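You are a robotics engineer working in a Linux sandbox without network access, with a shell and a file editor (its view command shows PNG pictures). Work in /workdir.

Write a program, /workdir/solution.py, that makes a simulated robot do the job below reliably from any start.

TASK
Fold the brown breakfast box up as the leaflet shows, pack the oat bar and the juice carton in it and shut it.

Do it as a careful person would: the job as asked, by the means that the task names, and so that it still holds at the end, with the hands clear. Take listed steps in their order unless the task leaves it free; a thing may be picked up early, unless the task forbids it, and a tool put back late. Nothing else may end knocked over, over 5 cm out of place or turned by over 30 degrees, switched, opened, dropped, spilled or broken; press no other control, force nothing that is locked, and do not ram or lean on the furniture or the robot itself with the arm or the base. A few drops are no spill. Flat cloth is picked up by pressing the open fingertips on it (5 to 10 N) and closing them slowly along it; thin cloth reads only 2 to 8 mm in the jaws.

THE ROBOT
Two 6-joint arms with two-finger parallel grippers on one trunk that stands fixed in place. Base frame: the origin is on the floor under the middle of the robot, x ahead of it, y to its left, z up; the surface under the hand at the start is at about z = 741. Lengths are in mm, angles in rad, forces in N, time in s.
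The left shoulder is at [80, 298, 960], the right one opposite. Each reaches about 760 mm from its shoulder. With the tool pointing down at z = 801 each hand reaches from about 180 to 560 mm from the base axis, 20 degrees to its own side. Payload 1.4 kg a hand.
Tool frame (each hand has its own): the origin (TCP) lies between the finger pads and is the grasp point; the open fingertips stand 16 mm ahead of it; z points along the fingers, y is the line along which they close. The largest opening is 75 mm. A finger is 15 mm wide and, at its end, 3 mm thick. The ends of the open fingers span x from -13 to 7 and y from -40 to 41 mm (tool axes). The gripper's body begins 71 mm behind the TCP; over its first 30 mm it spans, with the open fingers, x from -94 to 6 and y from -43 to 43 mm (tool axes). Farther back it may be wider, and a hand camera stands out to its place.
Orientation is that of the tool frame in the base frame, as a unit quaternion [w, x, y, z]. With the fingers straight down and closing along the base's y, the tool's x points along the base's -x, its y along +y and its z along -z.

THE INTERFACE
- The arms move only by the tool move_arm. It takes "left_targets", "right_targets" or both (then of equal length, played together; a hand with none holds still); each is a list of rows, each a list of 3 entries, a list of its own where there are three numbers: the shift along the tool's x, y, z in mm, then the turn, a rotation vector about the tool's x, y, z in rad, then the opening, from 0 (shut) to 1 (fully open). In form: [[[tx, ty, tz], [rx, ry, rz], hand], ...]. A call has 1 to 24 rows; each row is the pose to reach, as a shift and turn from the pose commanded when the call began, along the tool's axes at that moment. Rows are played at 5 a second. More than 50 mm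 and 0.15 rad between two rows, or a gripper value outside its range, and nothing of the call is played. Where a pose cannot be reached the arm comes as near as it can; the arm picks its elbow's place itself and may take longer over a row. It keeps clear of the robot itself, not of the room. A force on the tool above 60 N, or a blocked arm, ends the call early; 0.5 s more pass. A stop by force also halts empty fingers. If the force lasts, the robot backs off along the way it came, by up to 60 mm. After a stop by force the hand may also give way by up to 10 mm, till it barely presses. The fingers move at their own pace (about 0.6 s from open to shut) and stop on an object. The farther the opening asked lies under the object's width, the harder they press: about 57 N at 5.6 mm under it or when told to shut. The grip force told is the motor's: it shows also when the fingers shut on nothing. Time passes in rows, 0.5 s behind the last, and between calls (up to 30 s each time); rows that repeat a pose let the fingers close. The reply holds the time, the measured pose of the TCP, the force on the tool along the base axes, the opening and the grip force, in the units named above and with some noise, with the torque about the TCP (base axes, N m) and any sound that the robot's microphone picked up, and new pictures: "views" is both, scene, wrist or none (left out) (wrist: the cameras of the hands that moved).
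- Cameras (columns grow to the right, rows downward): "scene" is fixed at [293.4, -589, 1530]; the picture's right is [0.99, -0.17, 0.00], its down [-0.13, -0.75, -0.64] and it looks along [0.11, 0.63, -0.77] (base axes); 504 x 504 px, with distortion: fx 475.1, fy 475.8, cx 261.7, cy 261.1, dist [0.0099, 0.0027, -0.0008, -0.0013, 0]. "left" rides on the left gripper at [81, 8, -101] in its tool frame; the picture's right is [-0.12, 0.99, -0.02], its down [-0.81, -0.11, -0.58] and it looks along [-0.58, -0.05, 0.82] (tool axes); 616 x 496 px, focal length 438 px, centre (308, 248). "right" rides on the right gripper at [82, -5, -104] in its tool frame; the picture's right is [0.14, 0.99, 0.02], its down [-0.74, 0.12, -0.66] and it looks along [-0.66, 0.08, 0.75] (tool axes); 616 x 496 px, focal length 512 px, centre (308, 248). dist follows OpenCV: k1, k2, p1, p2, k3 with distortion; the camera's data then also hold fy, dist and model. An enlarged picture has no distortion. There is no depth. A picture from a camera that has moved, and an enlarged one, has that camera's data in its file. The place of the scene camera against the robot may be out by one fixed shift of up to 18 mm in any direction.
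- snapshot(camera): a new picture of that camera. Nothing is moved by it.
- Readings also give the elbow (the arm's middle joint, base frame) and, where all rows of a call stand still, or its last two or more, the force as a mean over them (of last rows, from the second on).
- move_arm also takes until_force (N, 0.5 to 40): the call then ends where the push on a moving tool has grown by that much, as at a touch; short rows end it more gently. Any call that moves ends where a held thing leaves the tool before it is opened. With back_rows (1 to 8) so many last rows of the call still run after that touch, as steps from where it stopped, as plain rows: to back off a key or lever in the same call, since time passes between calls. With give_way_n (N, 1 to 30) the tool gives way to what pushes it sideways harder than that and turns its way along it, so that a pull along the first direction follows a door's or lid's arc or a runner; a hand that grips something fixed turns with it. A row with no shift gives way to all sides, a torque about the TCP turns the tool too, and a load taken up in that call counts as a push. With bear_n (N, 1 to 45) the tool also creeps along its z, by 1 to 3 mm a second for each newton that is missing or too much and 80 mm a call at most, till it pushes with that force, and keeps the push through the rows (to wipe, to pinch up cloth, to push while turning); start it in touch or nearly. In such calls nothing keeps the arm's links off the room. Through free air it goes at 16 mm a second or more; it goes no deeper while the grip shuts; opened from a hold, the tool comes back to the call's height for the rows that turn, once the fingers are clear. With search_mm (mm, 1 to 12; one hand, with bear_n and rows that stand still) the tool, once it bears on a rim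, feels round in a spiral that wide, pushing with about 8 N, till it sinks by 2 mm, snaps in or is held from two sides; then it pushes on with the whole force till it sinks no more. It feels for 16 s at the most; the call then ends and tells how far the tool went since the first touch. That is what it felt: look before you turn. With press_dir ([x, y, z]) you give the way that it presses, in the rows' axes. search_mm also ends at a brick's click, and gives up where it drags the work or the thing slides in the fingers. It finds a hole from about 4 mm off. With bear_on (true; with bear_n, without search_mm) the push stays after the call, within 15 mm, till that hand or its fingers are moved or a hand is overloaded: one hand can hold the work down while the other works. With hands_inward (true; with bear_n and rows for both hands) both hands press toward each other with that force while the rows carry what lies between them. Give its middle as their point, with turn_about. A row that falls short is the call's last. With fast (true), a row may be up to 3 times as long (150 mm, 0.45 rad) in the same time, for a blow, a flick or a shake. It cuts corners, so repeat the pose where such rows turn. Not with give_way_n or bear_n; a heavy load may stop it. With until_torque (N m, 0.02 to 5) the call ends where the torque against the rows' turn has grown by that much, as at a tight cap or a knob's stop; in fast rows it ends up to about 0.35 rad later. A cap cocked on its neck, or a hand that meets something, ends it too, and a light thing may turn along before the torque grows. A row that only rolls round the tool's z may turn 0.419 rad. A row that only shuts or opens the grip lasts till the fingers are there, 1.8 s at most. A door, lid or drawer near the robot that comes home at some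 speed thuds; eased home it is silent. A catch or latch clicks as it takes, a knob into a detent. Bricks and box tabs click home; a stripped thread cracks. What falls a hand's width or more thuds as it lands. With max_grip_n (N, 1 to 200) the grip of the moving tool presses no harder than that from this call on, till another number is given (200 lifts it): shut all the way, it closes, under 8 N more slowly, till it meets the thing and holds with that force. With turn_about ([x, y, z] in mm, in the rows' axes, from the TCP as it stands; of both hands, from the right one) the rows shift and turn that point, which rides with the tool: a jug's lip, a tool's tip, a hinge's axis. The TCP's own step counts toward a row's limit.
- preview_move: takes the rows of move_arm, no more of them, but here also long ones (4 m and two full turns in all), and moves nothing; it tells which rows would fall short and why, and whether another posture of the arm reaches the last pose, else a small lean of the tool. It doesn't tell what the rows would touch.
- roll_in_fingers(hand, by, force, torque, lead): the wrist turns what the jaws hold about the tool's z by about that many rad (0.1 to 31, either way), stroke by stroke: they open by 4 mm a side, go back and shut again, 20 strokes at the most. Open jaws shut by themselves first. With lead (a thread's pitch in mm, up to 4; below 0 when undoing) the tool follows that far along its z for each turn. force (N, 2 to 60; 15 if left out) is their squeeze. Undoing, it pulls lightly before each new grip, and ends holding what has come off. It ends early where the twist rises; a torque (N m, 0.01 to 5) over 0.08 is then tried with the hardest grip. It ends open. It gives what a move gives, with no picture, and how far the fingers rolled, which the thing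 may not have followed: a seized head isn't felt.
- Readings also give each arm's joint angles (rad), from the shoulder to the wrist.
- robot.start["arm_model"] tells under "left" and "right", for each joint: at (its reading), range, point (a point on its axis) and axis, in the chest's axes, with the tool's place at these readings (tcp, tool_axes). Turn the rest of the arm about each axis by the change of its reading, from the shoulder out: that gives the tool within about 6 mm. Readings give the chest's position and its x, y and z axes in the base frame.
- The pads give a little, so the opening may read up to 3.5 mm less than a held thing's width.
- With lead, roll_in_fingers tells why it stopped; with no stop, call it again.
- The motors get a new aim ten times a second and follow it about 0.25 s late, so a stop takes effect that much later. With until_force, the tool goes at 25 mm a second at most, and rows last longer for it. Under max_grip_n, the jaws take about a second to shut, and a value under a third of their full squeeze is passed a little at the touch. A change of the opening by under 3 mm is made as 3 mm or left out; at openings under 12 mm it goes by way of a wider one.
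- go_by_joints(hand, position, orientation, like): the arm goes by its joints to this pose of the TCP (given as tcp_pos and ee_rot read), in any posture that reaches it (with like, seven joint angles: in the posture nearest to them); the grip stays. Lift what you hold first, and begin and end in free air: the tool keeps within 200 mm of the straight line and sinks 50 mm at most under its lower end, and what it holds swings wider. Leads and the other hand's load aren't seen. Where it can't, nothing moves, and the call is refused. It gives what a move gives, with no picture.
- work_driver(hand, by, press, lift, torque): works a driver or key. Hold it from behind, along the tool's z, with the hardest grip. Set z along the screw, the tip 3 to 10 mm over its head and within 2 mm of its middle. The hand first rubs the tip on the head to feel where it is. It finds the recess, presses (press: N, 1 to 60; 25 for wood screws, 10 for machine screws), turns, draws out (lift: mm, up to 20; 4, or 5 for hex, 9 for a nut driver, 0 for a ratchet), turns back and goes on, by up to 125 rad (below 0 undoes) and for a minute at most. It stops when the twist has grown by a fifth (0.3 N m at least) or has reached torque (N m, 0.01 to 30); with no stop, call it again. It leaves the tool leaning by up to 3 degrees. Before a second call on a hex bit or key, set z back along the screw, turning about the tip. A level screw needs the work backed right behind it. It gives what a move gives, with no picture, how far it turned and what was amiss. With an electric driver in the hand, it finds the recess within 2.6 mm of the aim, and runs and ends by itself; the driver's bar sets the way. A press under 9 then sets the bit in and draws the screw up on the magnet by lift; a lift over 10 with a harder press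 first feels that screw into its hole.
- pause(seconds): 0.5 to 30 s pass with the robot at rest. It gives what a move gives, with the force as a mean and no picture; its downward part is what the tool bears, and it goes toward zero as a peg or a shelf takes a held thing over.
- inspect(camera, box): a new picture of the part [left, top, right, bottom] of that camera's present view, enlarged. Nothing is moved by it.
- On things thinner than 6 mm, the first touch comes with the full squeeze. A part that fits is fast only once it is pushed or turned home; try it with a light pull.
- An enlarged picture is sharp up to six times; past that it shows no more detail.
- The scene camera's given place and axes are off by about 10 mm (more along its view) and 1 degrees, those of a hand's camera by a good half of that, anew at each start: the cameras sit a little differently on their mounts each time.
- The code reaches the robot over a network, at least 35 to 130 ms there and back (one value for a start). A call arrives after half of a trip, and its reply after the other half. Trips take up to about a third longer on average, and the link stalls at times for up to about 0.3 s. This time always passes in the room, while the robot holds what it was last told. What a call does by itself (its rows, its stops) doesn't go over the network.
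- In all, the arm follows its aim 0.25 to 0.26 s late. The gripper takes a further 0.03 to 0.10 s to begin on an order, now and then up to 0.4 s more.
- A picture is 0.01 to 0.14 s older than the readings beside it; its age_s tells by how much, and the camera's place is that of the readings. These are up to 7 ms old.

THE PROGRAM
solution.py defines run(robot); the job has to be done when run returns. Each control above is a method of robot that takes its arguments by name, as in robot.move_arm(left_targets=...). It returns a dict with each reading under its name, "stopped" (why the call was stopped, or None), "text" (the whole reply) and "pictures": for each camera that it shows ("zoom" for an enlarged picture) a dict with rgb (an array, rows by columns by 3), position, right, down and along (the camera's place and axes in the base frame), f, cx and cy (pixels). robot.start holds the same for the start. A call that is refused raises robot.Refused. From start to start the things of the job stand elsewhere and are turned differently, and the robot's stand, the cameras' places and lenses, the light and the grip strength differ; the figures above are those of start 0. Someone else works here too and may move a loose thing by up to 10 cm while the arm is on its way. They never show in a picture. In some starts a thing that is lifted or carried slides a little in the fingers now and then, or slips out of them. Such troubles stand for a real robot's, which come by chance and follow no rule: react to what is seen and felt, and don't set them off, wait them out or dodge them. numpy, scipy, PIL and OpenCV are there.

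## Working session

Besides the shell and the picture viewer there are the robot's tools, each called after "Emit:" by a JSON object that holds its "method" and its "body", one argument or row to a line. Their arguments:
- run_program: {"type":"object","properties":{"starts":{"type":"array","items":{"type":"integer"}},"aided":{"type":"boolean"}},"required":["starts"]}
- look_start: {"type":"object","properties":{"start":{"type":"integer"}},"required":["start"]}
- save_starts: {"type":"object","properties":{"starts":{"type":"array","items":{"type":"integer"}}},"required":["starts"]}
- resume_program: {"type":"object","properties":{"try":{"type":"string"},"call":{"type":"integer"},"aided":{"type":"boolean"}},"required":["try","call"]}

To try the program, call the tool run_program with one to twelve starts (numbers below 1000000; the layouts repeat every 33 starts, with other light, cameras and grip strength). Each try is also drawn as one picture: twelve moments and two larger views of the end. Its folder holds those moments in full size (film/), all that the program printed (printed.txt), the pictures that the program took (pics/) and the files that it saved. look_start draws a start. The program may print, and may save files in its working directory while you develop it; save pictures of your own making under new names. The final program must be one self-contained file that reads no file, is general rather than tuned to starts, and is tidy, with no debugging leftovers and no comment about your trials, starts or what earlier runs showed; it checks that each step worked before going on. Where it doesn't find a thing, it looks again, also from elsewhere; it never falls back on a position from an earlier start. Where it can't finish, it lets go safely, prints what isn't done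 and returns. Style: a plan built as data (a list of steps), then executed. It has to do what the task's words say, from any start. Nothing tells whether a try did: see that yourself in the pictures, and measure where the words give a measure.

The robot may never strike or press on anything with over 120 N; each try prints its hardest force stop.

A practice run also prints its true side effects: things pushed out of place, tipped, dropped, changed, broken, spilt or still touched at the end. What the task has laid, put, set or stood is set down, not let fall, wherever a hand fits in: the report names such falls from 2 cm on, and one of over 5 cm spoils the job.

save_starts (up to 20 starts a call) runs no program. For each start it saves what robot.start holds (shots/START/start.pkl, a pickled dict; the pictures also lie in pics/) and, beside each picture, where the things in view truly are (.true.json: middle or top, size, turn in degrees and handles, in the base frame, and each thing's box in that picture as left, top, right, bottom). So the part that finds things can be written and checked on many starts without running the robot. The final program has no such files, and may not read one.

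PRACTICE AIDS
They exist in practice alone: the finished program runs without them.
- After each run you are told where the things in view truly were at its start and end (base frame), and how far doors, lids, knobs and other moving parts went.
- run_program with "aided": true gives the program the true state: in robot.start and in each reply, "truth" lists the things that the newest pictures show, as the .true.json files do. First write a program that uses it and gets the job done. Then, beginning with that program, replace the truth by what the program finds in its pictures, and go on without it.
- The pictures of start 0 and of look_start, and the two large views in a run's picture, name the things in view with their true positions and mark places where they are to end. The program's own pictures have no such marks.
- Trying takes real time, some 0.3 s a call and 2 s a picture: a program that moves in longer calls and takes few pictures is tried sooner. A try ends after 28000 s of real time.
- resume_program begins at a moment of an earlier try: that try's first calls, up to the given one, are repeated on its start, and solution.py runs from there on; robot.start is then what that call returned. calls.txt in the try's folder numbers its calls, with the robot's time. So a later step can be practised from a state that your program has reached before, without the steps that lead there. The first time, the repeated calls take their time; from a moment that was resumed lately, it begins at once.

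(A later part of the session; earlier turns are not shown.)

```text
truly, parts that move: brown breakfast box right wall top turns from 90 (shut) to 0 (open) degrees: 0 at the start, 0 to 92.7 on the way, 88.1 at the end; brown breakfast box right inner wall turns from 90 (shut) to 0 (open) degrees: 0 at the start, 0 to 109.2 on the way, 91.3 at the end; brown breakfast box right outer wall turns from 90 (shut) to 0 (open) degrees: 0 at the start, -0.5 to 90.4 on the way, 89.6 at the end; brown breakfast box right back ear turns from 90 (shut) to 0 (open) degrees: 0 at the start, 0 to 142.1 on the way, 89.6 at the end; brown breakfast box right front ear turns from 90 (shut) to 0 (open) degrees: -0 at the start, -76.4 to 140.5 on the way, 89.6 at the end; brown breakfast box right lid wing turns from 90 (shut) to 0 (open) degrees: 0 at the start, 0 to 93.4 on the way, 89.1 at the end; brown breakfast box back wall turns from 90 (shut) to 0 (open) degrees: -0 at the start, -0 to 96 on the way, 91.1 at the end; brown breakfast box front wall turns from 90 (shut) to 0 (open) degrees: 0 at the start, -0.5 to 161.9 on the way, 89.2 at the end
done 2168s

start 71: the program ran to its end; ended at 1298 s after 537 calls; force stops 0; side effects: none; picture: runs/140_start71/film.png
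truly, at the start (base frame, mm): brown breakfast box middle [298.0, 51.0, 751.0], turned -116.0 degrees; oat bar middle [338.0, 349.0, 758.0], turned 143.0 degrees; brown breakfast box inside top [302.0, 49.0, 752.0], turned -116.0 degrees; juice carton middle [374.0, -335.0, 764.0], turned 155.0 degrees; brown breakfast box right outer wall middle [236.0, -78.0, 751.0], turned to 0.0 degrees (shut 90.0, open 0.0); brown breakfast box right wall top middle [219.0, -112.0, 751.0], turned to 0.0 degrees (shut 90.0, open 0.0); brown breakfast box right back ear middle [329.0, -114.0, 751.0], turned to 0.0 degrees (shut 90.0, open 0.0); brown breakfast box right inner wall middle [203.0, -146.0, 751.0], turned to 0.0 degrees (shut 90.0, open 0.0); brown breakfast box left front ear middle [267.0, 216.0, 751.0], turned to -0.0 degrees (shut 90.0, open 0.0); brown breakfast box left outer wall middle [360.0, 179.0, 751.0], turned to 0.0 degrees (shut 90.0, open 0.0); brown breakfast box right front ear middle [150.0, -28.0, 751.0], turned to -0.0 degrees (shut 90.0, open 0.0); brown breakfast box left wall top middle [377.0, 213.0, 751.0], turned to 0.0 degrees (shut 90.0, open 0.0); brown breakfast box back wall middle [389.0, 7.0, 751.0], turned to -0.0 degrees (shut 90.0, open 0.0); brown breakfast box front wall middle [207.0, 94.0, 751.0], turned to 0.0 degrees (shut 90.0, open 0.0); brown breakfast box left inner wall middle [393.0, 247.0, 751.0], turned to 0.0 degrees (shut 90.0, open 0.0); brown breakfast box right lid wing middle [426.0, -148.0, 751.0], turned to 0.0 degrees (shut 90.0, open 0.0)
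truly, at the end (base frame, mm): brown breakfast box right wall top middle [456.0, -96.0, 820.0], turned to 88.3 degrees (shut 90.0, open 0.0); brown breakfast box left wall top middle [444.0, 114.0, 820.0], turned to 86.7 degrees (shut 90.0, open 0.0); brown breakfast box right lid wing middle [456.0, -88.0, 791.0], turned to 89.1 degrees (shut 90.0, open 0.0); brown breakfast box left lid wing middle [444.0, 106.0, 791.0], turned to 89.1 degrees (shut 90.0, open 0.0); brown breakfast box right outer wall middle [457.0, -99.0, 785.0], turned to 89.6 degrees (shut 90.0, open 0.0); brown breakfast box right inner wall middle [456.0, -92.0, 786.0], turned to 91.1 degrees (shut 90.0, open 0.0); brown breakfast box left outer wall middle [443.0, 117.0, 785.0], turned to 89.6 degrees (shut 90.0, open 0.0); brown breakfast box left inner wall middle [444.0, 110.0, 786.0], turned to 92.7 degrees (shut 90.0, open 0.0); brown breakfast box lid middle [450.0, 9.0, 817.0], turned to 91.0 degrees (shut 90.0, open 0.0); brown breakfast box front wall middle [383.0, 5.0, 785.0], turned to 89.3 degrees (shut 90.0, open 0.0); brown breakfast box tuck flap middle [386.0, 5.0, 784.0], turned to 88.6 degrees (shut 90.0, open 0.0); brown breakfast box back wall middle [516.0, 13.0, 785.0], turned to 91.0 degrees (shut 90.0, open 0.0); leaflet middle [784.0, 40.0, 882.0], turned -92.0 degrees
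truly, parts that move: brown breakfast box right outer wall turns from 90 (shut) to 0 (open) degrees: 0 at the start, -0.2 to 90.4 on the way, 89.6 at the end; brown breakfast box right wall top turns from 90 (shut) to 0 (open) degrees: 0 at the start, 0 to 97.2 on the way, 88.3 at the end; brown breakfast box right back ear turns from 90 (shut) to 0 (open) degrees: 0 at the start, 0 to 142 on the way, 89.6 at the end; brown breakfast box right inner wall turns from 90 (shut) to 0 (open) degrees: 0 at the start, 0 to 110.4 on the way, 91.1 at the end; brown breakfast box left front ear turns from 90 (shut) to 0 (open) degrees: -0 at the start, -54.6 to 144.2 on the way, 89.6 at the end; brown breakfast box left outer wall turns from 90 (shut) to 0 (open) degrees: 0 at the start, -1.3 to 90.3 on the way, 89.6 at the end; brown breakfast box right front ear turns from 90 (shut) to 0 (open) degrees: -0 at the start, -54.6 to 140.8 on the way, 89.6 at the end; brown breakfast box left wall top turns from 90 (shut) to 0 (open) degrees: 0 at the start, -0.1 to 99.4 on the way, 86.7 at the end
Could not put the juice carton aside (attempt 1): stopped in row 9 (right hand): the held thing left the tool.
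done 2225s

start 74: the program ran to its end; ended at 1259 s after 539 calls; force stops 0; side effects: none; picture: runs/140_start74/film.png
truly, at the start (base frame, mm): brown breakfast box middle [368.0, 199.0, 748.0], turned -149.0 degrees; oat bar middle [274.0, 440.0, 756.0], turned -49.0 degrees; brown breakfast box inside top [370.0, 196.0, 750.0], turned -149.0 degrees; juice carton middle [326.0, -316.0, 761.0], turned -115.0 degrees; brown breakfast box front wall middle [316.0, 285.0, 748.0], turned to 0.0 degrees (shut 90.0, open 0.0); brown breakfast box right front ear middle [201.0, 214.0, 748.0], turned to -0.0 degrees (shut 90.0, open 0.0); brown breakfast box left front ear middle [432.0, 354.0, 748.0], turned to -0.0 degrees (shut 90.0, open 0.0); brown breakfast box right outer wall middle [246.0, 125.0, 748.0], turned to 0.0 degrees (shut 90.0, open 0.0); brown breakfast box left outer wall middle [490.0, 273.0, 748.0], turned to 0.0 degrees (shut 90.0, open 0.0); brown breakfast box back wall middle [421.0, 113.0, 748.0], turned to -0.0 degrees (shut 90.0, open 0.0); brown breakfast box right wall top middle [214.0, 105.0, 748.0], turned to 0.0 degrees (shut 90.0, open 0.0); brown breakfast box left wall top middle [523.0, 293.0, 748.0], turned to 0.0 degrees (shut 90.0, open 0.0); brown breakfast box right inner wall middle [182.0, 86.0, 748.0], turned to 0.0 degrees (shut 90.0, open 0.0); brown breakfast box right back ear middle [305.0, 44.0, 748.0], turned to 0.0 degrees (shut 90.0, open 0.0); brown breakfast box left back ear middle [535.0, 184.0, 748.0], turned to 0.0 degrees (shut 90.0, open 0.0); brown breakfast box left inner wall middle [555.0, 312.0, 748.0], turned to 0.0 degrees (shut 90.0, open 0.0)
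truly, at the end (base frame, mm): brown breakfast box right wall top middle [447.0, -97.0, 817.0], turned to 86.5 degrees (shut 90.0, open 0.0); brown breakfast box right lid wing middle [447.0, -89.0, 789.0], turned to 89.1 degrees (shut 90.0, open 0.0); brown breakfast box right front ear middle [411.0, -98.0, 782.0], turned to 89.6 degrees (shut 90.0, open 0.0); brown breakfast box right outer wall middle [447.0, -100.0, 783.0], turned to 89.6 degrees (shut 90.0, open 0.0); brown breakfast box right inner wall middle [447.0, -93.0, 784.0], turned to 92.9 degrees (shut 90.0, open 0.0); brown breakfast box left wall top middle [441.0, 113.0, 817.0], turned to 87.8 degrees (shut 90.0, open 0.0); brown breakfast box lid middle [444.0, 8.0, 815.0], turned to 91.0 degrees (shut 90.0, open 0.0); brown breakfast box left lid wing middle [441.0, 105.0, 789.0], turned to 89.1 degrees (shut 90.0, open 0.0); brown breakfast box left inner wall middle [441.0, 109.0, 783.0], turned to 91.6 degrees (shut 90.0, open 0.0); brown breakfast box left outer wall middle [441.0, 117.0, 783.0], turned to 89.6 degrees (shut 90.0, open 0.0); brown breakfast box front wall middle [377.0, 6.0, 782.0], turned to 89.3 degrees (shut 90.0, open 0.0); brown breakfast box tuck flap middle [380.0, 6.0, 781.0], turned to 88.7 degrees (shut 90.0, open 0.0); brown breakfast box back wall middle [510.0, 10.0, 783.0], turned to 91.1 degrees (shut 90.0, open 0.0); leaflet middle [746.0, -19.0, 879.0], turned -92.0 degrees
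truly, parts that move: brown breakfast box front wall turns from 90 (shut) to 0 (open) degrees: 0 at the start, -1.2 to 161.5 on the way, 89.3 at the end; brown breakfast box right front ear turns from 90 (shut) to 0 (open) degrees: -0 at the start, -75 to 138.8 on the way, 89.6 at the end; brown breakfast box left front ear turns from 90 (shut) to 0 (open) degrees: -0 at the start, -75 to 144.8 on the way, 89.6 at the end; brown breakfast box right outer wall turns from 90 (shut) to 0 (open) degrees: 0 at the start, -1 to 90.4 on the way, 89.6 at the end; brown breakfast box left outer wall turns from 90 (shut) to 0 (open) degrees: 0 at the start, -0.4 to 90.4 on the way, 89.6 at the end; brown breakfast box back wall turns from 90 (shut) to 0 (open) degrees: -0 at the start, -0 to 95.7 on the way, 91.1 at the end; brown breakfast box right wall top turns from 90 (shut) to 0 (open) degrees: 0 at the start, 0 to 91.6 on the way, 86.5 at the end; brown breakfast box left wall top turns from 90 (shut) to 0 (open) degrees: 0 at the start, -0.1 to 99.3 on the way, 87.8 at the end
done 2127s

start 75: the program ran to its end; ended at 1464 s after 635 calls; force stops 0; side effects: togo juice broken; togo left side is still touched; togo left inner is still touched; picture: runs/140_start75/film.png
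truly, at the start (base frame, mm): brown breakfast box middle [447.0, 127.0, 738.0], turned -131.0 degrees; oat bar middle [456.0, 507.0, 745.0], turned -110.0 degrees; brown breakfast box inside top [450.0, 124.0, 739.0], turned -131.0 degrees; juice carton middle [432.0, -228.0, 752.0], turned -33.0 degrees; brown breakfast box right inner wall middle [302.0, -36.0, 738.0], turned to 0.0 degrees (shut 90.0, open 0.0); brown breakfast box right wall top middle [327.0, -8.0, 738.0], turned to 0.0 degrees (shut 90.0, open 0.0); brown breakfast box right outer wall middle [352.0, 20.0, 738.0], turned to 0.0 degrees (shut 90.0, open 0.0); brown breakfast box right front ear middle [283.0, 92.0, 738.0], turned to -0.0 degrees (shut 90.0, open 0.0); brown breakfast box right back ear middle [432.0, -40.0, 738.0], turned to 0.0 degrees (shut 90.0, open 0.0); brown breakfast box front wall middle [371.0, 194.0, 738.0], turned to 0.0 degrees (shut 90.0, open 0.0); brown breakfast box right lid wing middle [516.0, -99.0, 738.0], turned to 0.0 degrees (shut 90.0, open 0.0); brown breakfast box back wall middle [523.0, 60.0, 738.0], turned to -0.0 degrees (shut 90.0, open 0.0); brown breakfast box lid middle [597.0, -6.0, 738.0], turned to 0.0 degrees (shut 90.0, open 0.0); brown breakfast box left front ear middle [461.0, 294.0, 738.0], turned to -0.0 degrees (shut 90.0, open 0.0); brown breakfast box left outer wall middle [541.0, 234.0, 738.0], turned to 0.0 degrees (shut 90.0, open 0.0)
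truly, at the end (base frame, mm): brown breakfast box middle [443.0, 86.0, 738.0], turned -116.0 degrees; oat bar middle [496.0, 91.0, 748.0], turned 64.0 degrees; brown breakfast box inside top [447.0, 84.0, 739.0], turned -116.0 degrees; juice carton middle [575.0, -329.0, 752.0], turned -92.0 degrees; brown breakfast box left inner wall middle [487.0, 177.0, 773.0], turned to 94.7 degrees (shut 90.0, open 0.0); brown breakfast box left outer wall middle [490.0, 183.0, 772.0], turned to 90.2 degrees (shut 90.0, open 0.0); brown breakfast box left wall top middle [489.0, 180.0, 807.0], turned to 85.7 degrees (shut 90.0, open 0.0); brown breakfast box left lid wing middle [557.0, 168.0, 873.0], turned to 0.0 degrees (shut 90.0, open 0.0); brown breakfast box front wall middle [383.0, 115.0, 772.0], turned to 89.6 degrees (shut 90.0, open 0.0); brown breakfast box back wall middle [504.0, 57.0, 772.0], turned to 89.6 degrees (shut 90.0, open 0.0); brown breakfast box lid middle [504.0, 57.0, 872.0], turned to 0.1 degrees (shut 90.0, open 0.0); brown breakfast box right inner wall middle [399.0, -6.0, 773.0], turned to 94.0 degrees (shut 90.0, open 0.0); brown breakfast box right wall top middle [398.0, -9.0, 807.0], turned to 85.4 degrees (shut 90.0, open 0.0); brown breakfast box right front ear middle [365.0, 7.0, 771.0], turned to 89.6 degrees (shut 90.0, open 0.0); brown breakfast box right outer wall middle [396.0, -12.0, 772.0], turned to 89.6 degrees (shut 90.0, open 0.0); brown breakfast box right back ear middle [431.0, -25.0, 771.0], turned to 89.6 degrees (shut 90.0, open 0.0)
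truly, parts that move: brown breakfast box right inner wall turns from 90 (shut) to 0 (open) degrees: 0 at the start, 0 to 110.1 on the way, 94 at the end; brown breakfast box right wall top turns from 90 (shut) to 0 (open) degrees: 0 at the start, -0.1 to 94.2 on the way, 85.4 at the end; brown breakfast box right outer wall turns from 90 (shut) to 0 (open) degrees: 0 at the start, -0.7 to 90.5 on the way, 89.6 at the end; brown breakfast box right front ear turns from 90 (shut) to 0 (open) degrees: -0 at the start, -33.5 to 137.6 on the way, 89.6 at the end; brown breakfast box right back ear turns from 90 (shut) to 0 (open) degrees: 0 at the start, 0 to 147.3 on the way, 89.6 at the end; brown breakfast box front wall turns from 90 (shut) to 0 (open) degrees: 0 at the start, -1.5 to 150.2 on the way, 89.6 at the end; brown breakfast box right lid wing turns from 90 (shut) to 0 (open) degrees: 0 at the start, 0 to 0 on the way, 0 at the end; brown breakfast box back wall turns from 90 (shut) to 0 (open) degrees: -0 at the start, -0 to 96.9 on the way, 89.6 at the end
Could not put the juice carton aside (attempt 1): stopped in row 4 (right hand): the held thing left the tool.
Could not put the juice carton aside (attempt 2): stopped in row 4 (right hand): the held thing left the tool.
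Could not pack the oat bar (attempt 1): a pose was out of reach.
Could not pack the juice carton (attempt 1): the juice carton was not taken.
Could not pack the juice carton (attempt 2): the juice carton was not taken.
Could not pack the juice carton (attempt 3): the juice carton was not taken.
TROUBLE 635 could not pack the juice carton ['carry_out:46']

start 76: the program ran to its end; ended at 1232 s after 518 calls; force stops 0; side effects: togo juice broken; picture: runs/140_start76/film.png
truly, at the start (base frame, mm): brown breakfast box middle [376.0, -82.0, 734.0], turned -31.0 degrees; oat bar middle [482.0, 293.0, 741.0], turned -29.0 degrees; brown breakfast box inside top [378.0, -78.0, 736.0], turned -31.0 degrees; juice carton middle [363.0, -406.0, 747.0], turned -59.0 degrees; brown breakfast box left back ear middle [311.0, 73.0, 734.0], turned to 0.0 degrees (shut 90.0, open 0.0); brown breakfast box left outer wall middle [253.0, -9.0, 734.0], turned to -0.0 degrees (shut 90.0, open 0.0); brown breakfast box left wall top middle [221.0, 11.0, 734.0], turned to -0.0 degrees (shut 90.0, open 0.0); brown breakfast box back wall middle [428.0, 5.0, 734.0], turned to -0.0 degrees (shut 90.0, open 0.0); brown breakfast box left lid wing middle [373.0, 154.0, 734.0], turned to 0.0 degrees (shut 90.0, open 0.0); brown breakfast box left inner wall middle [189.0, 30.0, 734.0], turned to -0.0 degrees (shut 90.0, open 0.0); brown breakfast box lid middle [479.0, 91.0, 734.0], turned to 0.0 degrees (shut 90.0, open 0.0); brown breakfast box left front ear middle [209.0, -98.0, 734.0], turned to -0.0 degrees (shut 90.0, open 0.0); brown breakfast box front wall middle [325.0, -168.0, 734.0], turned to 0.0 degrees (shut 90.0, open 0.0); brown breakfast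 box tuck flap middle [528.0, 173.0, 734.0], turned to -0.0 degrees (shut 90.0, open 0.0); brown breakfast box right back ear middle [543.0, -65.0, 734.0], turned to 0.0 degrees (shut 90.0, open 0.0); brown breakfast box right lid wing middle [585.0, 29.0, 734.0], turned to 0.0 degrees (shut 90.0, open 0.0)
truly, at the end (base frame, mm): brown breakfast box left wall top middle [420.0, 120.0, 803.0], turned to 86.2 degrees (shut 90.0, open 0.0); brown breakfast box right wall top middle [443.0, -89.0, 803.0], turned to 84.0 degrees (shut 90.0, open 0.0); brown breakfast box left lid wing middle [421.0, 112.0, 775.0], turned to 89.1 degrees (shut 90.0, open 0.0); brown breakfast box left front ear middle [383.0, 116.0, 768.0], turned to 89.6 degrees (shut 90.0, open 0.0); brown breakfast box left inner wall middle [420.0, 116.0, 770.0], turned to 93.1 degrees (shut 90.0, open 0.0); brown breakfast box left outer wall middle [419.0, 123.0, 769.0], turned to 89.6 degrees (shut 90.0, open 0.0); brown breakfast box lid middle [432.0, 16.0, 801.0], turned to 91.0 degrees (shut 90.0, open 0.0); brown breakfast box right front ear middle [407.0, -93.0, 768.0], turned to 89.6 degrees (shut 90.0, open 0.0); brown breakfast box right lid wing middle [442.0, -81.0, 775.0], turned to 89.1 degrees (shut 90.0, open 0.0); brown breakfast box right inner wall middle [443.0, -85.0, 770.0], turned to 95.4 degrees (shut 90.0, open 0.0); brown breakfast box right outer wall middle [444.0, -92.0, 769.0], turned to 89.6 degrees (shut 90.0, open 0.0); brown breakfast box front wall middle [365.0, 8.0, 768.0], turned to 89.3 degrees (shut 90.0, open 0.0); brown breakfast box tuck flap middle [368.0, 8.0, 767.0], turned to 88.6 degrees (shut 90.0, open 0.0); brown breakfast box back wall middle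 [497.0, 23.0, 769.0], turned to 91.0 degrees (shut 90.0, open 0.0)
truly, parts that move: brown breakfast box left back ear turns from 90 (shut) to 0 (open) degrees: 0 at the start, -2.5 to 147.8 on the way, 89.6 at the end; brown breakfast box left outer wall turns from 90 (shut) to 0 (open) degrees: -0 at the start, -1.1 to 90.3 on the way, 89.6 at the end; brown breakfast box left wall top turns from 90 (shut) to 0 (open) degrees: -0 at the start, -0 to 99.4 on the way, 86.2 at the end; brown breakfast box back wall turns from 90 (shut) to 0 (open) degrees: -0 at the start, -0 to 96.7 on the way, 91 at the end; brown breakfast box left lid wing turns from 90 (shut) to 0 (open) degrees: 0 at the start, -0.4 to 91.7 on the way, 89.1 at the end; brown breakfast box left inner wall turns from 90 (shut) to 0 (open) degrees: -0 at the start, -0 to 109.1 on the way, 93.1 at the end; brown breakfast box lid turns from 90 (shut) to 0 (open) degrees: 0 at the start, -3.5 to 91 on the way, 91 at the end; brown breakfast box left front ear turns from 90 (shut) to 0 (open) degrees: -0 at the start, -71.5 to 144.5 on the way, 89.6 at the end
done 2146s

start 77: the program ran to its end; ended at 1305 s after 543 calls; force stops 0; side effects: none; picture: runs/140_start77/film.png
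truly, at the start (base frame, mm): brown breakfast box middle [428.0, 145.0, 748.0], turned -69.0 degrees; oat bar middle [471.0, 478.0, 756.0], turned 58.0 degrees; brown breakfast box inside top [432.0, 146.0, 750.0], turned -69.0 degrees; juice carton middle [371.0, -181.0, 762.0], turned 116.0 degrees; brown breakfast box right front ear middle [383.0, -17.0, 748.0], turned to -0.0 degrees (shut 90.0, open 0.0); brown breakfast box front wall middle [334.0, 109.0, 748.0], turned to 0.0 degrees (shut 90.0, open 0.0); brown breakfast box right outer wall middle [479.0, 11.0, 748.0], turned to 0.0 degrees (shut 90.0, open 0.0); brown breakfast box right wall top middle [492.0, -24.0, 748.0], turned to 0.0 degrees (shut 90.0, open 0.0); brown breakfast box right inner wall middle [506.0, -59.0, 748.0], turned to 0.0 degrees (shut 90.0, open 0.0); brown breakfast box left front ear middle [287.0, 236.0, 748.0], turned to -0.0 degrees (shut 90.0, open 0.0); brown breakfast box left inner wall middle [351.0, 349.0, 748.0], turned to 0.0 degrees (shut 90.0, open 0.0); brown breakfast box left wall top middle [364.0, 314.0, 748.0], turned to 0.0 degrees (shut 90.0, open 0.0); brown breakfast box right back ear middle [569.0, 54.0, 748.0], turned to 0.0 degrees (shut 90.0, open 0.0); brown breakfast box left outer wall middle [377.0, 279.0, 748.0], turned to 0.0 degrees (shut 90.0, open 0.0); brown breakfast box back wall middle [523.0, 181.0, 748.0], turned to -0.0 degrees (shut 90.0, open 0.0); brown breakfast box left back ear middle [473.0, 307.0, 748.0], turned to 0.0 degrees (shut 90.0, open 0.0)
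truly, at the end (base frame, mm): brown breakfast box left wall top middle [443.0, 110.0, 818.0], turned to 83.5 degrees (shut 90.0, open 0.0); brown breakfast box right wall top middle [446.0, -101.0, 817.0], turned to 84.3 degrees (shut 90.0, open 0.0); brown breakfast box left lid wing middle [443.0, 102.0, 789.0], turned to 89.1 degrees (shut 90.0, open 0.0); brown breakfast box right lid wing middle [446.0, -93.0, 789.0], turned to 89.1 degrees (shut 90.0, open 0.0); brown breakfast box right front ear middle [409.0, -101.0, 782.0], turned to 89.6 degrees (shut 90.0, open 0.0); brown breakfast box left inner wall middle [443.0, 106.0, 784.0], turned to 95.9 degrees (shut 90.0, open 0.0); brown breakfast box left outer wall middle [442.0, 113.0, 783.0], turned to 89.6 degrees (shut 90.0, open 0.0); brown breakfast box right inner wall middle [446.0, -97.0, 784.0], turned to 95.1 degrees (shut 90.0, open 0.0); brown breakfast box right outer wall middle [446.0, -104.0, 783.0], turned to 89.6 degrees (shut 90.0, open 0.0); brown breakfast box lid middle [445.0, 4.0, 815.0], turned to 91.0 degrees (shut 90.0, open 0.0); brown breakfast box front wall middle [377.0, 3.0, 782.0], turned to 89.2 degrees (shut 90.0, open 0.0); brown breakfast box tuck flap middle [380.0, 3.0, 781.0], turned to 88.7 degrees (shut 90.0, open 0.0); brown breakfast box back wall middle [510.0, 6.0, 783.0], turned to 91.1 degrees (shut 90.0, open 0.0)
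truly, parts that move: brown breakfast box right front ear turns from 90 (shut) to 0 (open) degrees: -0 at the start, -76.7 to 141 on the way, 89.6 at the end; brown breakfast box front wall turns from 90 (shut) to 0 (open) degrees: 0 at the start, -0.1 to 162 on the way, 89.2 at the end; brown breakfast box right outer wall turns from 90 (shut) to 0 (open) degrees: 0 at the start, -0.5 to 90.4 on the way, 89.6 at the end; brown breakfast box right wall top turns from 90 (shut) to 0 (open) degrees: 0 at the start, -0.1 to 91.9 on the way, 84.3 at the end; brown breakfast box right inner wall turns from 90 (shut) to 0 (open) degrees: 0 at the start, 0 to 109.1 on the way, 95.1 at the end; brown breakfast box left front ear turns from 90 (shut) to 0 (open) degrees: -0 at the start, -76.7 to 145.9 on the way, 89.6 at the end; brown breakfast box left inner wall turns from 90 (shut) to 0 (open) degrees: 0 at the start, 0 to 110.2 on the way, 95.9 at the end; brown breakfast box left wall top turns from 90 (shut) to 0 (open) degrees: 0 at the start, 0 to 99.5 on the way, 83.5 at the end
done 2256s

start 81: the program ran to its end; ended at 1056 s after 448 calls; force stops 0; side effects: togo left side is still touched; togo left inner is still touched; picture: runs/140_start81/film.png
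truly, at the start (base frame, mm): brown breakfast box middle [437.0, 48.0, 746.0], turned -135.0 degrees; oat bar middle [627.0, 366.0, 754.0], turned 53.0 degrees; brown breakfast box inside top [440.0, 45.0, 747.0], turned -135.0 degrees; juice carton middle [343.0, -207.0, 761.0], turned 122.0 degrees; brown breakfast box right wall top middle [308.0, -79.0, 746.0], turned to 0.0 degrees (shut 90.0, open 0.0); brown breakfast box right outer wall middle [335.0, -53.0, 746.0], turned to 0.0 degrees (shut 90.0, open 0.0); brown breakfast box right inner wall middle [282.0, -105.0, 746.0], turned to 0.0 degrees (shut 90.0, open 0.0); brown breakfast box right back ear middle [411.0, -118.0, 746.0], turned to 0.0 degrees (shut 90.0, open 0.0); brown breakfast box right front ear middle [271.0, 24.0, 746.0], turned to -0.0 degrees (shut 90.0, open 0.0); brown breakfast box right lid wing middle [491.0, -182.0, 746.0], turned to 0.0 degrees (shut 90.0, open 0.0); brown breakfast box back wall middle [508.0, -24.0, 746.0], turned to -0.0 degrees (shut 90.0, open 0.0); brown breakfast box front wall middle [367.0, 120.0, 746.0], turned to 0.0 degrees (shut 90.0, open 0.0); brown breakfast box lid middle [578.0, -95.0, 746.0], turned to 0.0 degrees (shut 90.0, open 0.0); brown breakfast box left outer wall middle [539.0, 148.0, 746.0], turned to 0.0 degrees (shut 90.0, open 0.0); brown breakfast box left back ear middle [603.0, 71.0, 746.0], turned to 0.0 degrees (shut 90.0, open 0.0); brown breakfast box tuck flap middle [645.0, -164.0, 746.0], turned to -0.0 degrees (shut 90.0, open 0.0)
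truly, at the end (base frame, mm): brown breakfast box middle [445.0, 103.0, 746.0], turned -114.0 degrees; juice carton middle [587.0, -321.0, 761.0], turned 85.0 degrees; brown breakfast box left outer wall middle [489.0, 201.0, 781.0], turned to 90.1 degrees (shut 90.0, open 0.0); brown breakfast box left wall top middle [488.0, 198.0, 815.0], turned to 85.7 degrees (shut 90.0, open 0.0); brown breakfast box left front ear middle [455.0, 213.0, 779.0], turned to 89.7 degrees (shut 90.0, open 0.0); brown breakfast box left lid wing middle [557.0, 187.0, 881.0], turned to 0.0 degrees (shut 90.0, open 0.0); brown breakfast box front wall middle [384.0, 130.0, 780.0], turned to 89.5 degrees (shut 90.0, open 0.0); brown breakfast box back wall middle [506.0, 75.0, 781.0], turned to 89.5 degrees (shut 90.0, open 0.0); brown breakfast box lid middle [507.0, 75.0, 880.0], turned to -0.0 degrees (shut 90.0, open 0.0); brown breakfast box right inner wall middle [403.0, 10.0, 782.0], turned to 95.9 degrees (shut 90.0, open 0.0); brown breakfast box right wall top middle [402.0, 7.0, 815.0], turned to 83.4 degrees (shut 90.0, open 0.0); brown breakfast box right outer wall middle [400.0, 4.0, 781.0], turned to 89.6 degrees (shut 90.0, open 0.0); brown breakfast box right back ear middle [435.0, -8.0, 779.0], turned to 89.6 degrees (shut 90.0, open 0.0); brown breakfast box tuck flap middle [507.0, 74.0, 976.0], turned to -0.0 degrees (shut 90.0, open 0.0); brown breakfast box right lid wing middle [456.0, -37.0, 881.0], turned to 0.0 degrees (shut 90.0, open 0.0); leaflet middle [861.0, 113.0, 877.0], turned -85.0 degrees
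truly, parts that move: brown breakfast box right wall top turns from 90 (shut) to 0 (open) degrees: 0 at the start, 0 to 94.9 on the way, 83.4 at the end; brown breakfast box right outer wall turns from 90 (shut) to 0 (open) degrees: 0 at the start, -0.6 to 90.4 on the way, 89.6 at the end; brown breakfast box right inner wall turns from 90 (shut) to 0 (open) degrees: 0 at the start, 0 to 108.6 on the way, 95.9 at the end; brown breakfast box right back ear turns from 90 (shut) to 0 (open) degrees: 0 at the start, 0 to 145.7 on the way, 89.6 at the end; brown breakfast box right front ear turns from 90 (shut) to 0 (open) degrees: -0 at the start, -75.9 to 140 on the way, 89.6 at the end; brown breakfast box right lid wing turns from 90 (shut) to 0 (open) degrees: 0 at the start, 0 to 0 on the way, 0 at the end; brown breakfast box back wall turns from 90 (shut) to 0 (open) degrees: -0 at the start, -0.2 to 95.5 on the way, 89.5 at the end; brown breakfast box front wall turns from 90 (shut) to 0 (open) degrees: 0 at the start, 0 to 161.8 on the way, 89.5 at the end
Could not pack the juice carton (attempt 1): the juice carton was not taken.
Could not pack the juice carton (attempt 2): the juice carton was not taken.
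Could not pack the juice carton (attempt 3): the juice carton was not taken.
TROUBLE 448 could not pack the juice carton ['carry_out:46']

start 82: the program ran to its end; ended at 1169 s after 504 calls; force stops 0; side effects: none; picture: runs/140_start82/film.png
truly, at the start (base frame, mm): brown breakfast box middle [339.0, -93.0, 733.0], turned -90.0 degrees; oat bar middle [369.0, 262.0, 740.0], turned -113.0 degrees; brown breakfast box inside top [343.0, -93.0, 734.0], turned -90.0 degrees; juice carton middle [493.0, -380.0, 747.0], turned 143.0 degrees; brown breakfast box left front ear middle [238.0, 41.0, 733.0], turned to -0.0 degrees (shut 90.0, open 0.0); brown breakfast box left outer wall middle [338.0, 50.0, 733.0], turned to 0.0 degrees (shut 90.0, open 0.0); brown breakfast box left wall top middle [338.0, 88.0, 733.0], turned to 0.0 degrees (shut 90.0, open 0.0); brown breakfast box left inner wall middle [337.0, 125.0, 733.0], turned to 0.0 degrees (shut 90.0, open 0.0); brown breakfast box front wall middle [238.0, -94.0, 733.0], turned to 0.0 degrees (shut 90.0, open 0.0); brown breakfast box left back ear middle [438.0, 43.0, 733.0], turned to 0.0 degrees (shut 90.0, open 0.0); brown breakfast box back wall middle [440.0, -92.0, 733.0], turned to -0.0 degrees (shut 90.0, open 0.0); brown breakfast box right front ear middle [241.0, -229.0, 733.0], turned to -0.0 degrees (shut 90.0, open 0.0); brown breakfast box left lid wing middle [540.0, 31.0, 733.0], turned to 0.0 degrees (shut 90.0, open 0.0); brown breakfast box right outer wall middle [340.0, -236.0, 733.0], turned to 0.0 degrees (shut 90.0, open 0.0); brown breakfast box right inner wall middle [341.0, -311.0, 733.0], turned to 0.0 degrees (shut 90.0, open 0.0); brown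 breakfast box lid middle [540.0, -92.0, 733.0], turned to -0.0 degrees (shut 90.0, open 0.0)
truly, at the end (base frame, mm): brown breakfast box right wall top middle [450.0, -97.0, 802.0], turned to 89.6 degrees (shut 90.0, open 0.0); brown breakfast box left wall top middle [437.0, 113.0, 802.0], turned to 88.4 degrees (shut 90.0, open 0.0); brown breakfast box right lid wing middle [448.0, -89.0, 777.0], turned to 89.1 degrees (shut 90.0, open 0.0); brown breakfast box right outer wall middle [450.0, -100.0, 767.0], turned to 89.6 degrees (shut 90.0, open 0.0); brown breakfast box right inner wall middle [449.0, -93.0, 768.0], turned to 89.8 degrees (shut 90.0, open 0.0); brown breakfast box left lid wing middle [436.0, 105.0, 777.0], turned to 89.0 degrees (shut 90.0, open 0.0); brown breakfast box lid middle [444.0, 8.0, 803.0], turned to 88.1 degrees (shut 90.0, open 0.0); brown breakfast box left inner wall middle [437.0, 109.0, 768.0], turned to 91.1 degrees (shut 90.0, open 0.0); brown breakfast box left outer wall middle [437.0, 116.0, 767.0], turned to 89.6 degrees (shut 90.0, open 0.0); brown breakfast box left front ear middle [400.0, 111.0, 766.0], turned to 89.6 degrees (shut 90.0, open 0.0); brown breakfast box tuck flap middle [379.0, 4.0, 772.0], turned to 91.6 degrees (shut 90.0, open 0.0); brown breakfast box front wall middle [376.0, 4.0, 767.0], turned to 89.2 degrees (shut 90.0, open 0.0); brown breakfast box back wall middle [509.0, 12.0, 767.0], turned to 91.1 degrees (shut 90.0, open 0.0); leaflet middle [790.0, -153.0, 864.0], turned -95.0 degrees
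truly, parts that move: brown breakfast box left front ear turns from 90 (shut) to 0 (open) degrees: -0 at the start, -40.8 to 147.5 on the way, 89.6 at the end; brown breakfast box left outer wall turns from 90 (shut) to 0 (open) degrees: 0 at the start, -1 to 90.4 on the way, 89.6 at the end; brown breakfast box left wall top turns from 90 (shut) to 0 (open) degrees: 0 at the start, 0 to 99.2 on the way, 88.4 at the end; brown breakfast box left inner wall turns from 90 (shut) to 0 (open) degrees: 0 at the start, 0 to 98.9 on the way, 91.1 at the end; brown breakfast box front wall turns from 90 (shut) to 0 (open) degrees: 0 at the start, -0.7 to 152.3 on the way, 89.2 at the end; brown breakfast box left back ear turns from 90 (shut) to 0 (open) degrees: 0 at the start, -1.8 to 145.4 on the way, 89.6 at the end; brown breakfast box back wall turns from 90 (shut) to 0 (open) degrees: -0 at the start, -0 to 96.8 on the way, 91.1 at the end; brown breakfast box right front ear turns from 90 (shut) to 0 (open) degrees: -0 at the start, -41.1 to 141.9 on the way, 89.6 at the end
done 2055s

start 84: the program ran to its end; ended at 1368 s after 585 calls; force stops 0; side effects: none; picture: runs/140_start84/film.png
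truly, at the start (base frame, mm): brown breakfast box middle [359.0, 132.0, 740.0], turned -102.0 degrees; oat bar middle [291.0, 489.0, 748.0], turned -36.0 degrees; brown breakfast box inside top [363.0, 132.0, 742.0], turned -102.0 degrees; juice carton middle [449.0, -300.0, 755.0], turned -154.0 degrees; brown breakfast box left front ear middle [291.0, 286.0, 740.0], turned to -0.0 degrees (shut 90.0, open 0.0); brown breakfast box left outer wall middle [390.0, 272.0, 740.0], turned to 0.0 degrees (shut 90.0, open 0.0); brown breakfast box left wall top middle [398.0, 309.0, 740.0], turned to 0.0 degrees (shut 90.0, open 0.0); brown breakfast box left inner wall middle [406.0, 345.0, 740.0], turned to 0.0 degrees (shut 90.0, open 0.0); brown breakfast box front wall middle [261.0, 154.0, 740.0], turned to 0.0 degrees (shut 90.0, open 0.0); brown breakfast box left back ear middle [486.0, 243.0, 740.0], turned to 0.0 degrees (shut 90.0, open 0.0); brown breakfast box back wall middle [458.0, 111.0, 740.0], turned to -0.0 degrees (shut 90.0, open 0.0); brown breakfast box right front ear middle [233.0, 22.0, 740.0], turned to -0.0 degrees (shut 90.0, open 0.0); brown breakfast box left lid wing middle [582.0, 209.0, 740.0], turned to 0.0 degrees (shut 90.0, open 0.0); brown breakfast box right outer wall middle [328.0, -7.0, 740.0], turned to 0.0 degrees (shut 90.0, open 0.0); brown breakfast box lid middle [555.0, 89.0, 740.0], turned to -0.0 degrees (shut 90.0, open 0.0); brown breakfast box right inner wall middle [312.0, -81.0, 740.0], turned to 0.0 degrees (shut 90.0, open 0.0)
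truly, at the end (base frame, mm): brown breakfast box right wall top middle [443.0, -94.0, 809.0], turned to 84.1 degrees (shut 90.0, open 0.0); brown breakfast box left wall top middle [430.0, 116.0, 809.0], turned to 85.1 degrees (shut 90.0, open 0.0); brown breakfast box right lid wing middle [443.0, -86.0, 781.0], turned to 89.1 degrees (shut 90.0, open 0.0); brown breakfast box right front ear middle [406.0, -96.0, 774.0], turned to 89.6 degrees (shut 90.0, open 0.0); brown breakfast box right inner wall middle [443.0, -90.0, 776.0], turned to 95.2 degrees (shut 90.0, open 0.0); brown breakfast box right outer wall middle [443.0, -97.0, 775.0], turned to 89.6 degrees (shut 90.0, open 0.0); brown breakfast box lid middle [437.0, 11.0, 807.0], turned to 91.0 degrees (shut 90.0, open 0.0); brown breakfast box left lid wing middle [431.0, 109.0, 781.0], turned to 89.1 degrees (shut 90.0, open 0.0); brown breakfast box left inner wall middle [430.0, 113.0, 776.0], turned to 94.3 degrees (shut 90.0, open 0.0); brown breakfast box left front ear middle [393.0, 114.0, 774.0], turned to 89.6 degrees (shut 90.0, open 0.0); brown breakfast box left outer wall middle [430.0, 120.0, 775.0], turned to 89.6 degrees (shut 90.0, open 0.0); brown breakfast box front wall middle [370.0, 7.0, 774.0], turned to 89.3 degrees (shut 90.0, open 0.0); brown breakfast box tuck flap middle [373.0, 7.0, 773.0], turned to 88.7 degrees (shut 90.0, open 0.0); brown breakfast box back wall middle [502.0, 16.0, 775.0], turned to 91.1 degrees (shut 90.0, open 0.0); leaflet middle [807.0, 110.0, 871.0], turned -87.0 degrees
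truly, parts that move: brown breakfast box left front ear turns from 90 (shut) to 0 (open) degrees: -0 at the start, -76.5 to 144 on the way, 89.6 at the end; brown breakfast box left outer wall turns from 90 (shut) to 0 (open) degrees: 0 at the start, -1 to 90.4 on the way, 89.6 at the end; brown breakfast box left wall top turns from 90 (shut) to 0 (open) degrees: 0 at the start, 0 to 99.5 on the way, 85.1 at the end; brown breakfast box left inner wall turns from 90 (shut) to 0 (open) degrees: 0 at the start, 0 to 108.1 on the way, 94.3 at the end; brown breakfast box front wall turns from 90 (shut) to 0 (open) degrees: 0 at the start, 0 to 161.9 on the way, 89.3 at the end; brown breakfast box left back ear turns from 90 (shut) to 0 (open) degrees: 0 at the start, -3.8 to 148.8 on the way, 89.6 at the end; brown breakfast box back wall turns from 90 (shut) to 0 (open) degrees: -0 at the start, -0 to 94.6 on the way, 91.1 at the end; brown breakfast box right front ear turns from 90 (shut) to 0 (open) degrees: -0 at the start, -76.5 to 143 on the way, 89.6 at the end
Could not fold the right back ear in (attempt 1): the ear does not stay folded.
Could not pack the juice carton (attempt 1): stopped in row 5 (right hand): the held thing left the tool.
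done 2466s

start 85: the program ran to its end; ended at 1289 s after 557 calls; force stops 0; side effects: none; picture: runs/140_start85/film.png
truly, at the start (base frame, mm): brown breakfast box middle [339.0, 2.0, 742.0], turned -72.0 degrees; oat bar middle [406.0, 315.0, 751.0], turned -179.0 degrees; brown breakfast box inside top [343.0, 3.0, 744.0], turned -72.0 degrees; juice carton middle [358.0, -423.0, 757.0], turned -161.0 degrees; brown breakfast box left outer wall middle [295.0, 138.0, 742.0], turned to 0.0 degrees (shut 90.0, open 0.0); brown breakfast box left wall top middle [283.0, 174.0, 742.0], turned to 0.0 degrees (shut 90.0, open 0.0); brown breakfast box left back ear middle [392.0, 161.0, 742.0], turned to 0.0 degrees (shut 90.0, open 0.0); brown breakfast box back wall middle [435.0, 33.0, 742.0], turned to -0.0 degrees (shut 90.0, open 0.0); brown breakfast box left front ear middle [203.0, 100.0, 742.0], turned to -0.0 degrees (shut 90.0, open 0.0); brown breakfast box front wall middle [243.0, -29.0, 742.0], turned to 0.0 degrees (shut 90.0, open 0.0); brown breakfast box left inner wall middle [272.0, 209.0, 742.0], turned to 0.0 degrees (shut 90.0, open 0.0); brown breakfast box right inner wall middle [406.0, -206.0, 742.0], turned to 0.0 degrees (shut 90.0, open 0.0); brown breakfast box right wall top middle [394.0, -170.0, 742.0], turned to 0.0 degrees (shut 90.0, open 0.0); brown breakfast box right front ear middle [285.0, -157.0, 742.0], turned to -0.0 degrees (shut 90.0, open 0.0); brown breakfast box right outer wall middle [383.0, -134.0, 742.0], turned to 0.0 degrees (shut 90.0, open 0.0); brown breakfast box left lid wing middle [493.0, 181.0, 742.0], turned to 0.0 degrees (shut 90.0, open 0.0)
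truly, at the end (base frame, mm): brown breakfast box right wall top middle [440.0, -93.0, 812.0], turned to 84.9 degrees (shut 90.0, open 0.0); brown breakfast box left wall top middle [431.0, 117.0, 812.0], turned to 84.7 degrees (shut 90.0, open 0.0); brown breakfast box right lid wing middle [440.0, -86.0, 783.0], turned to 89.1 degrees (shut 90.0, open 0.0); brown breakfast box right inner wall middle [440.0, -90.0, 778.0], turned to 94.5 degrees (shut 90.0, open 0.0); brown breakfast box right outer wall middle [440.0, -97.0, 777.0], turned to 89.6 degrees (shut 90.0, open 0.0); brown breakfast box left lid wing middle [432.0, 109.0, 783.0], turned to 89.1 degrees (shut 90.0, open 0.0); brown breakfast box lid middle [436.0, 12.0, 809.0], turned to 90.9 degrees (shut 90.0, open 0.0); brown breakfast box left front ear middle [394.0, 115.0, 776.0], turned to 89.6 degrees (shut 90.0, open 0.0); brown breakfast box left inner wall middle [431.0, 113.0, 778.0], turned to 94.7 degrees (shut 90.0, open 0.0); brown breakfast box left outer wall middle [431.0, 120.0, 777.0], turned to 89.6 degrees (shut 90.0, open 0.0); brown breakfast box front wall middle [369.0, 9.0, 777.0], turned to 89.3 degrees (shut 90.0, open 0.0); brown breakfast box tuck flap middle [372.0, 9.0, 776.0], turned to 88.7 degrees (shut 90.0, open 0.0); brown breakfast box back wall middle [501.0, 14.0, 777.0], turned to 91.1 degrees (shut 90.0, open 0.0); leaflet middle [801.0, -61.0, 874.0], turned -90.0 degrees
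truly, parts that move: brown breakfast box left outer wall turns from 90 (shut) to 0 (open) degrees: 0 at the start, -0.6 to 90.4 on the way, 89.6 at the end; brown breakfast box left wall top turns from 90 (shut) to 0 (open) degrees: 0 at the start, 0 to 99.5 on the way, 84.7 at the end; brown breakfast box left back ear turns from 90 (shut) to 0 (open) degrees: 0 at the start, -0.7 to 150.2 on the way, 89.6 at the end; brown breakfast box back wall turns from 90 (shut) to 0 (open) degrees: -0 at the start, -0 to 95.4 on the way, 91.1 at the end; brown breakfast box left front ear turns from 90 (shut) to 0 (open) degrees: -0 at the start, -76.1 to 144.2 on the way, 89.6 at the end; brown breakfast box front wall turns from 90 (shut) to 0 (open) degrees: 0 at the start, -0.4 to 161.8 on the way, 89.3 at the end; brown breakfast box left inner wall turns from 90 (shut) to 0 (open) degrees: 0 at the start, 0 to 108.2 on the way, 94.7 at the end; brown breakfast box right inner wall turns from 90 (shut) to 0 (open) degrees: 0 at the start, 0 to 108.9 on the way, 94.5 at the end
Could not pack the juice carton (attempt 1): the juice carton was not taken.
done 2242s
```

```bash
cd /workdir; ls; ls src w; wc -l src/*.py; cat solution.py; ls runs | tail -15
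```

```text
bak
dry.sh
final.py
log.txt
pics
runs
shots
solution.py
src
start0
w
src:
a_geom.py
b_box.py
c_arm.py
d_see.py
e_items.py
f_job.py
g_prepare.py
h_walls.py
i_sides.py
j_pack.py
k_lid.py
z_plan.py

w:
base0.py
blank.png
build.py
cal6.pkl
cal6b.pkl
cal6c.pkl
cat.py
design.py
dev.py
dry.py
e_back.py
ed.py
ft.py
full.py
hd.py
kin0.py
lab.py
lg
m.png
m2.png
mo.py
mont.py
mosaic.py
opt.py
ov
sc.py
sph.pkl
t1.py
t10.py
t11.py
t12.py
t13.py
t14.py
t15.py
t16.py
t17.py
t18.py
t19.py
t2.py
t20.py
t3.py
t4.py
t5.py
t6.py
t7.py
t8.py
t9.py
tl
top.py
vis0.py
   120 src/a_geom.py
    94 src/b_box.py
   371 src/c_arm.py
   364 src/d_see.py
   102 src/e_items.py
   178 src/f_job.py
   283 src/g_prepare.py
   170 src/h_walls.py
   172 src/i_sides.py
    82 src/j_pack.py
   180 src/k_lid.py
    62 src/z_plan.py
  2178 total
exec(open('/workdir/w/dev.py').read())
def run(robot):develop(robot)
137_start48
138_start48
139_start48
140_start68
140_start69
140_start70
140_start71
140_start74
140_start75
140_start76
140_start77
140_start81
140_start82
140_start84
140_start85
```

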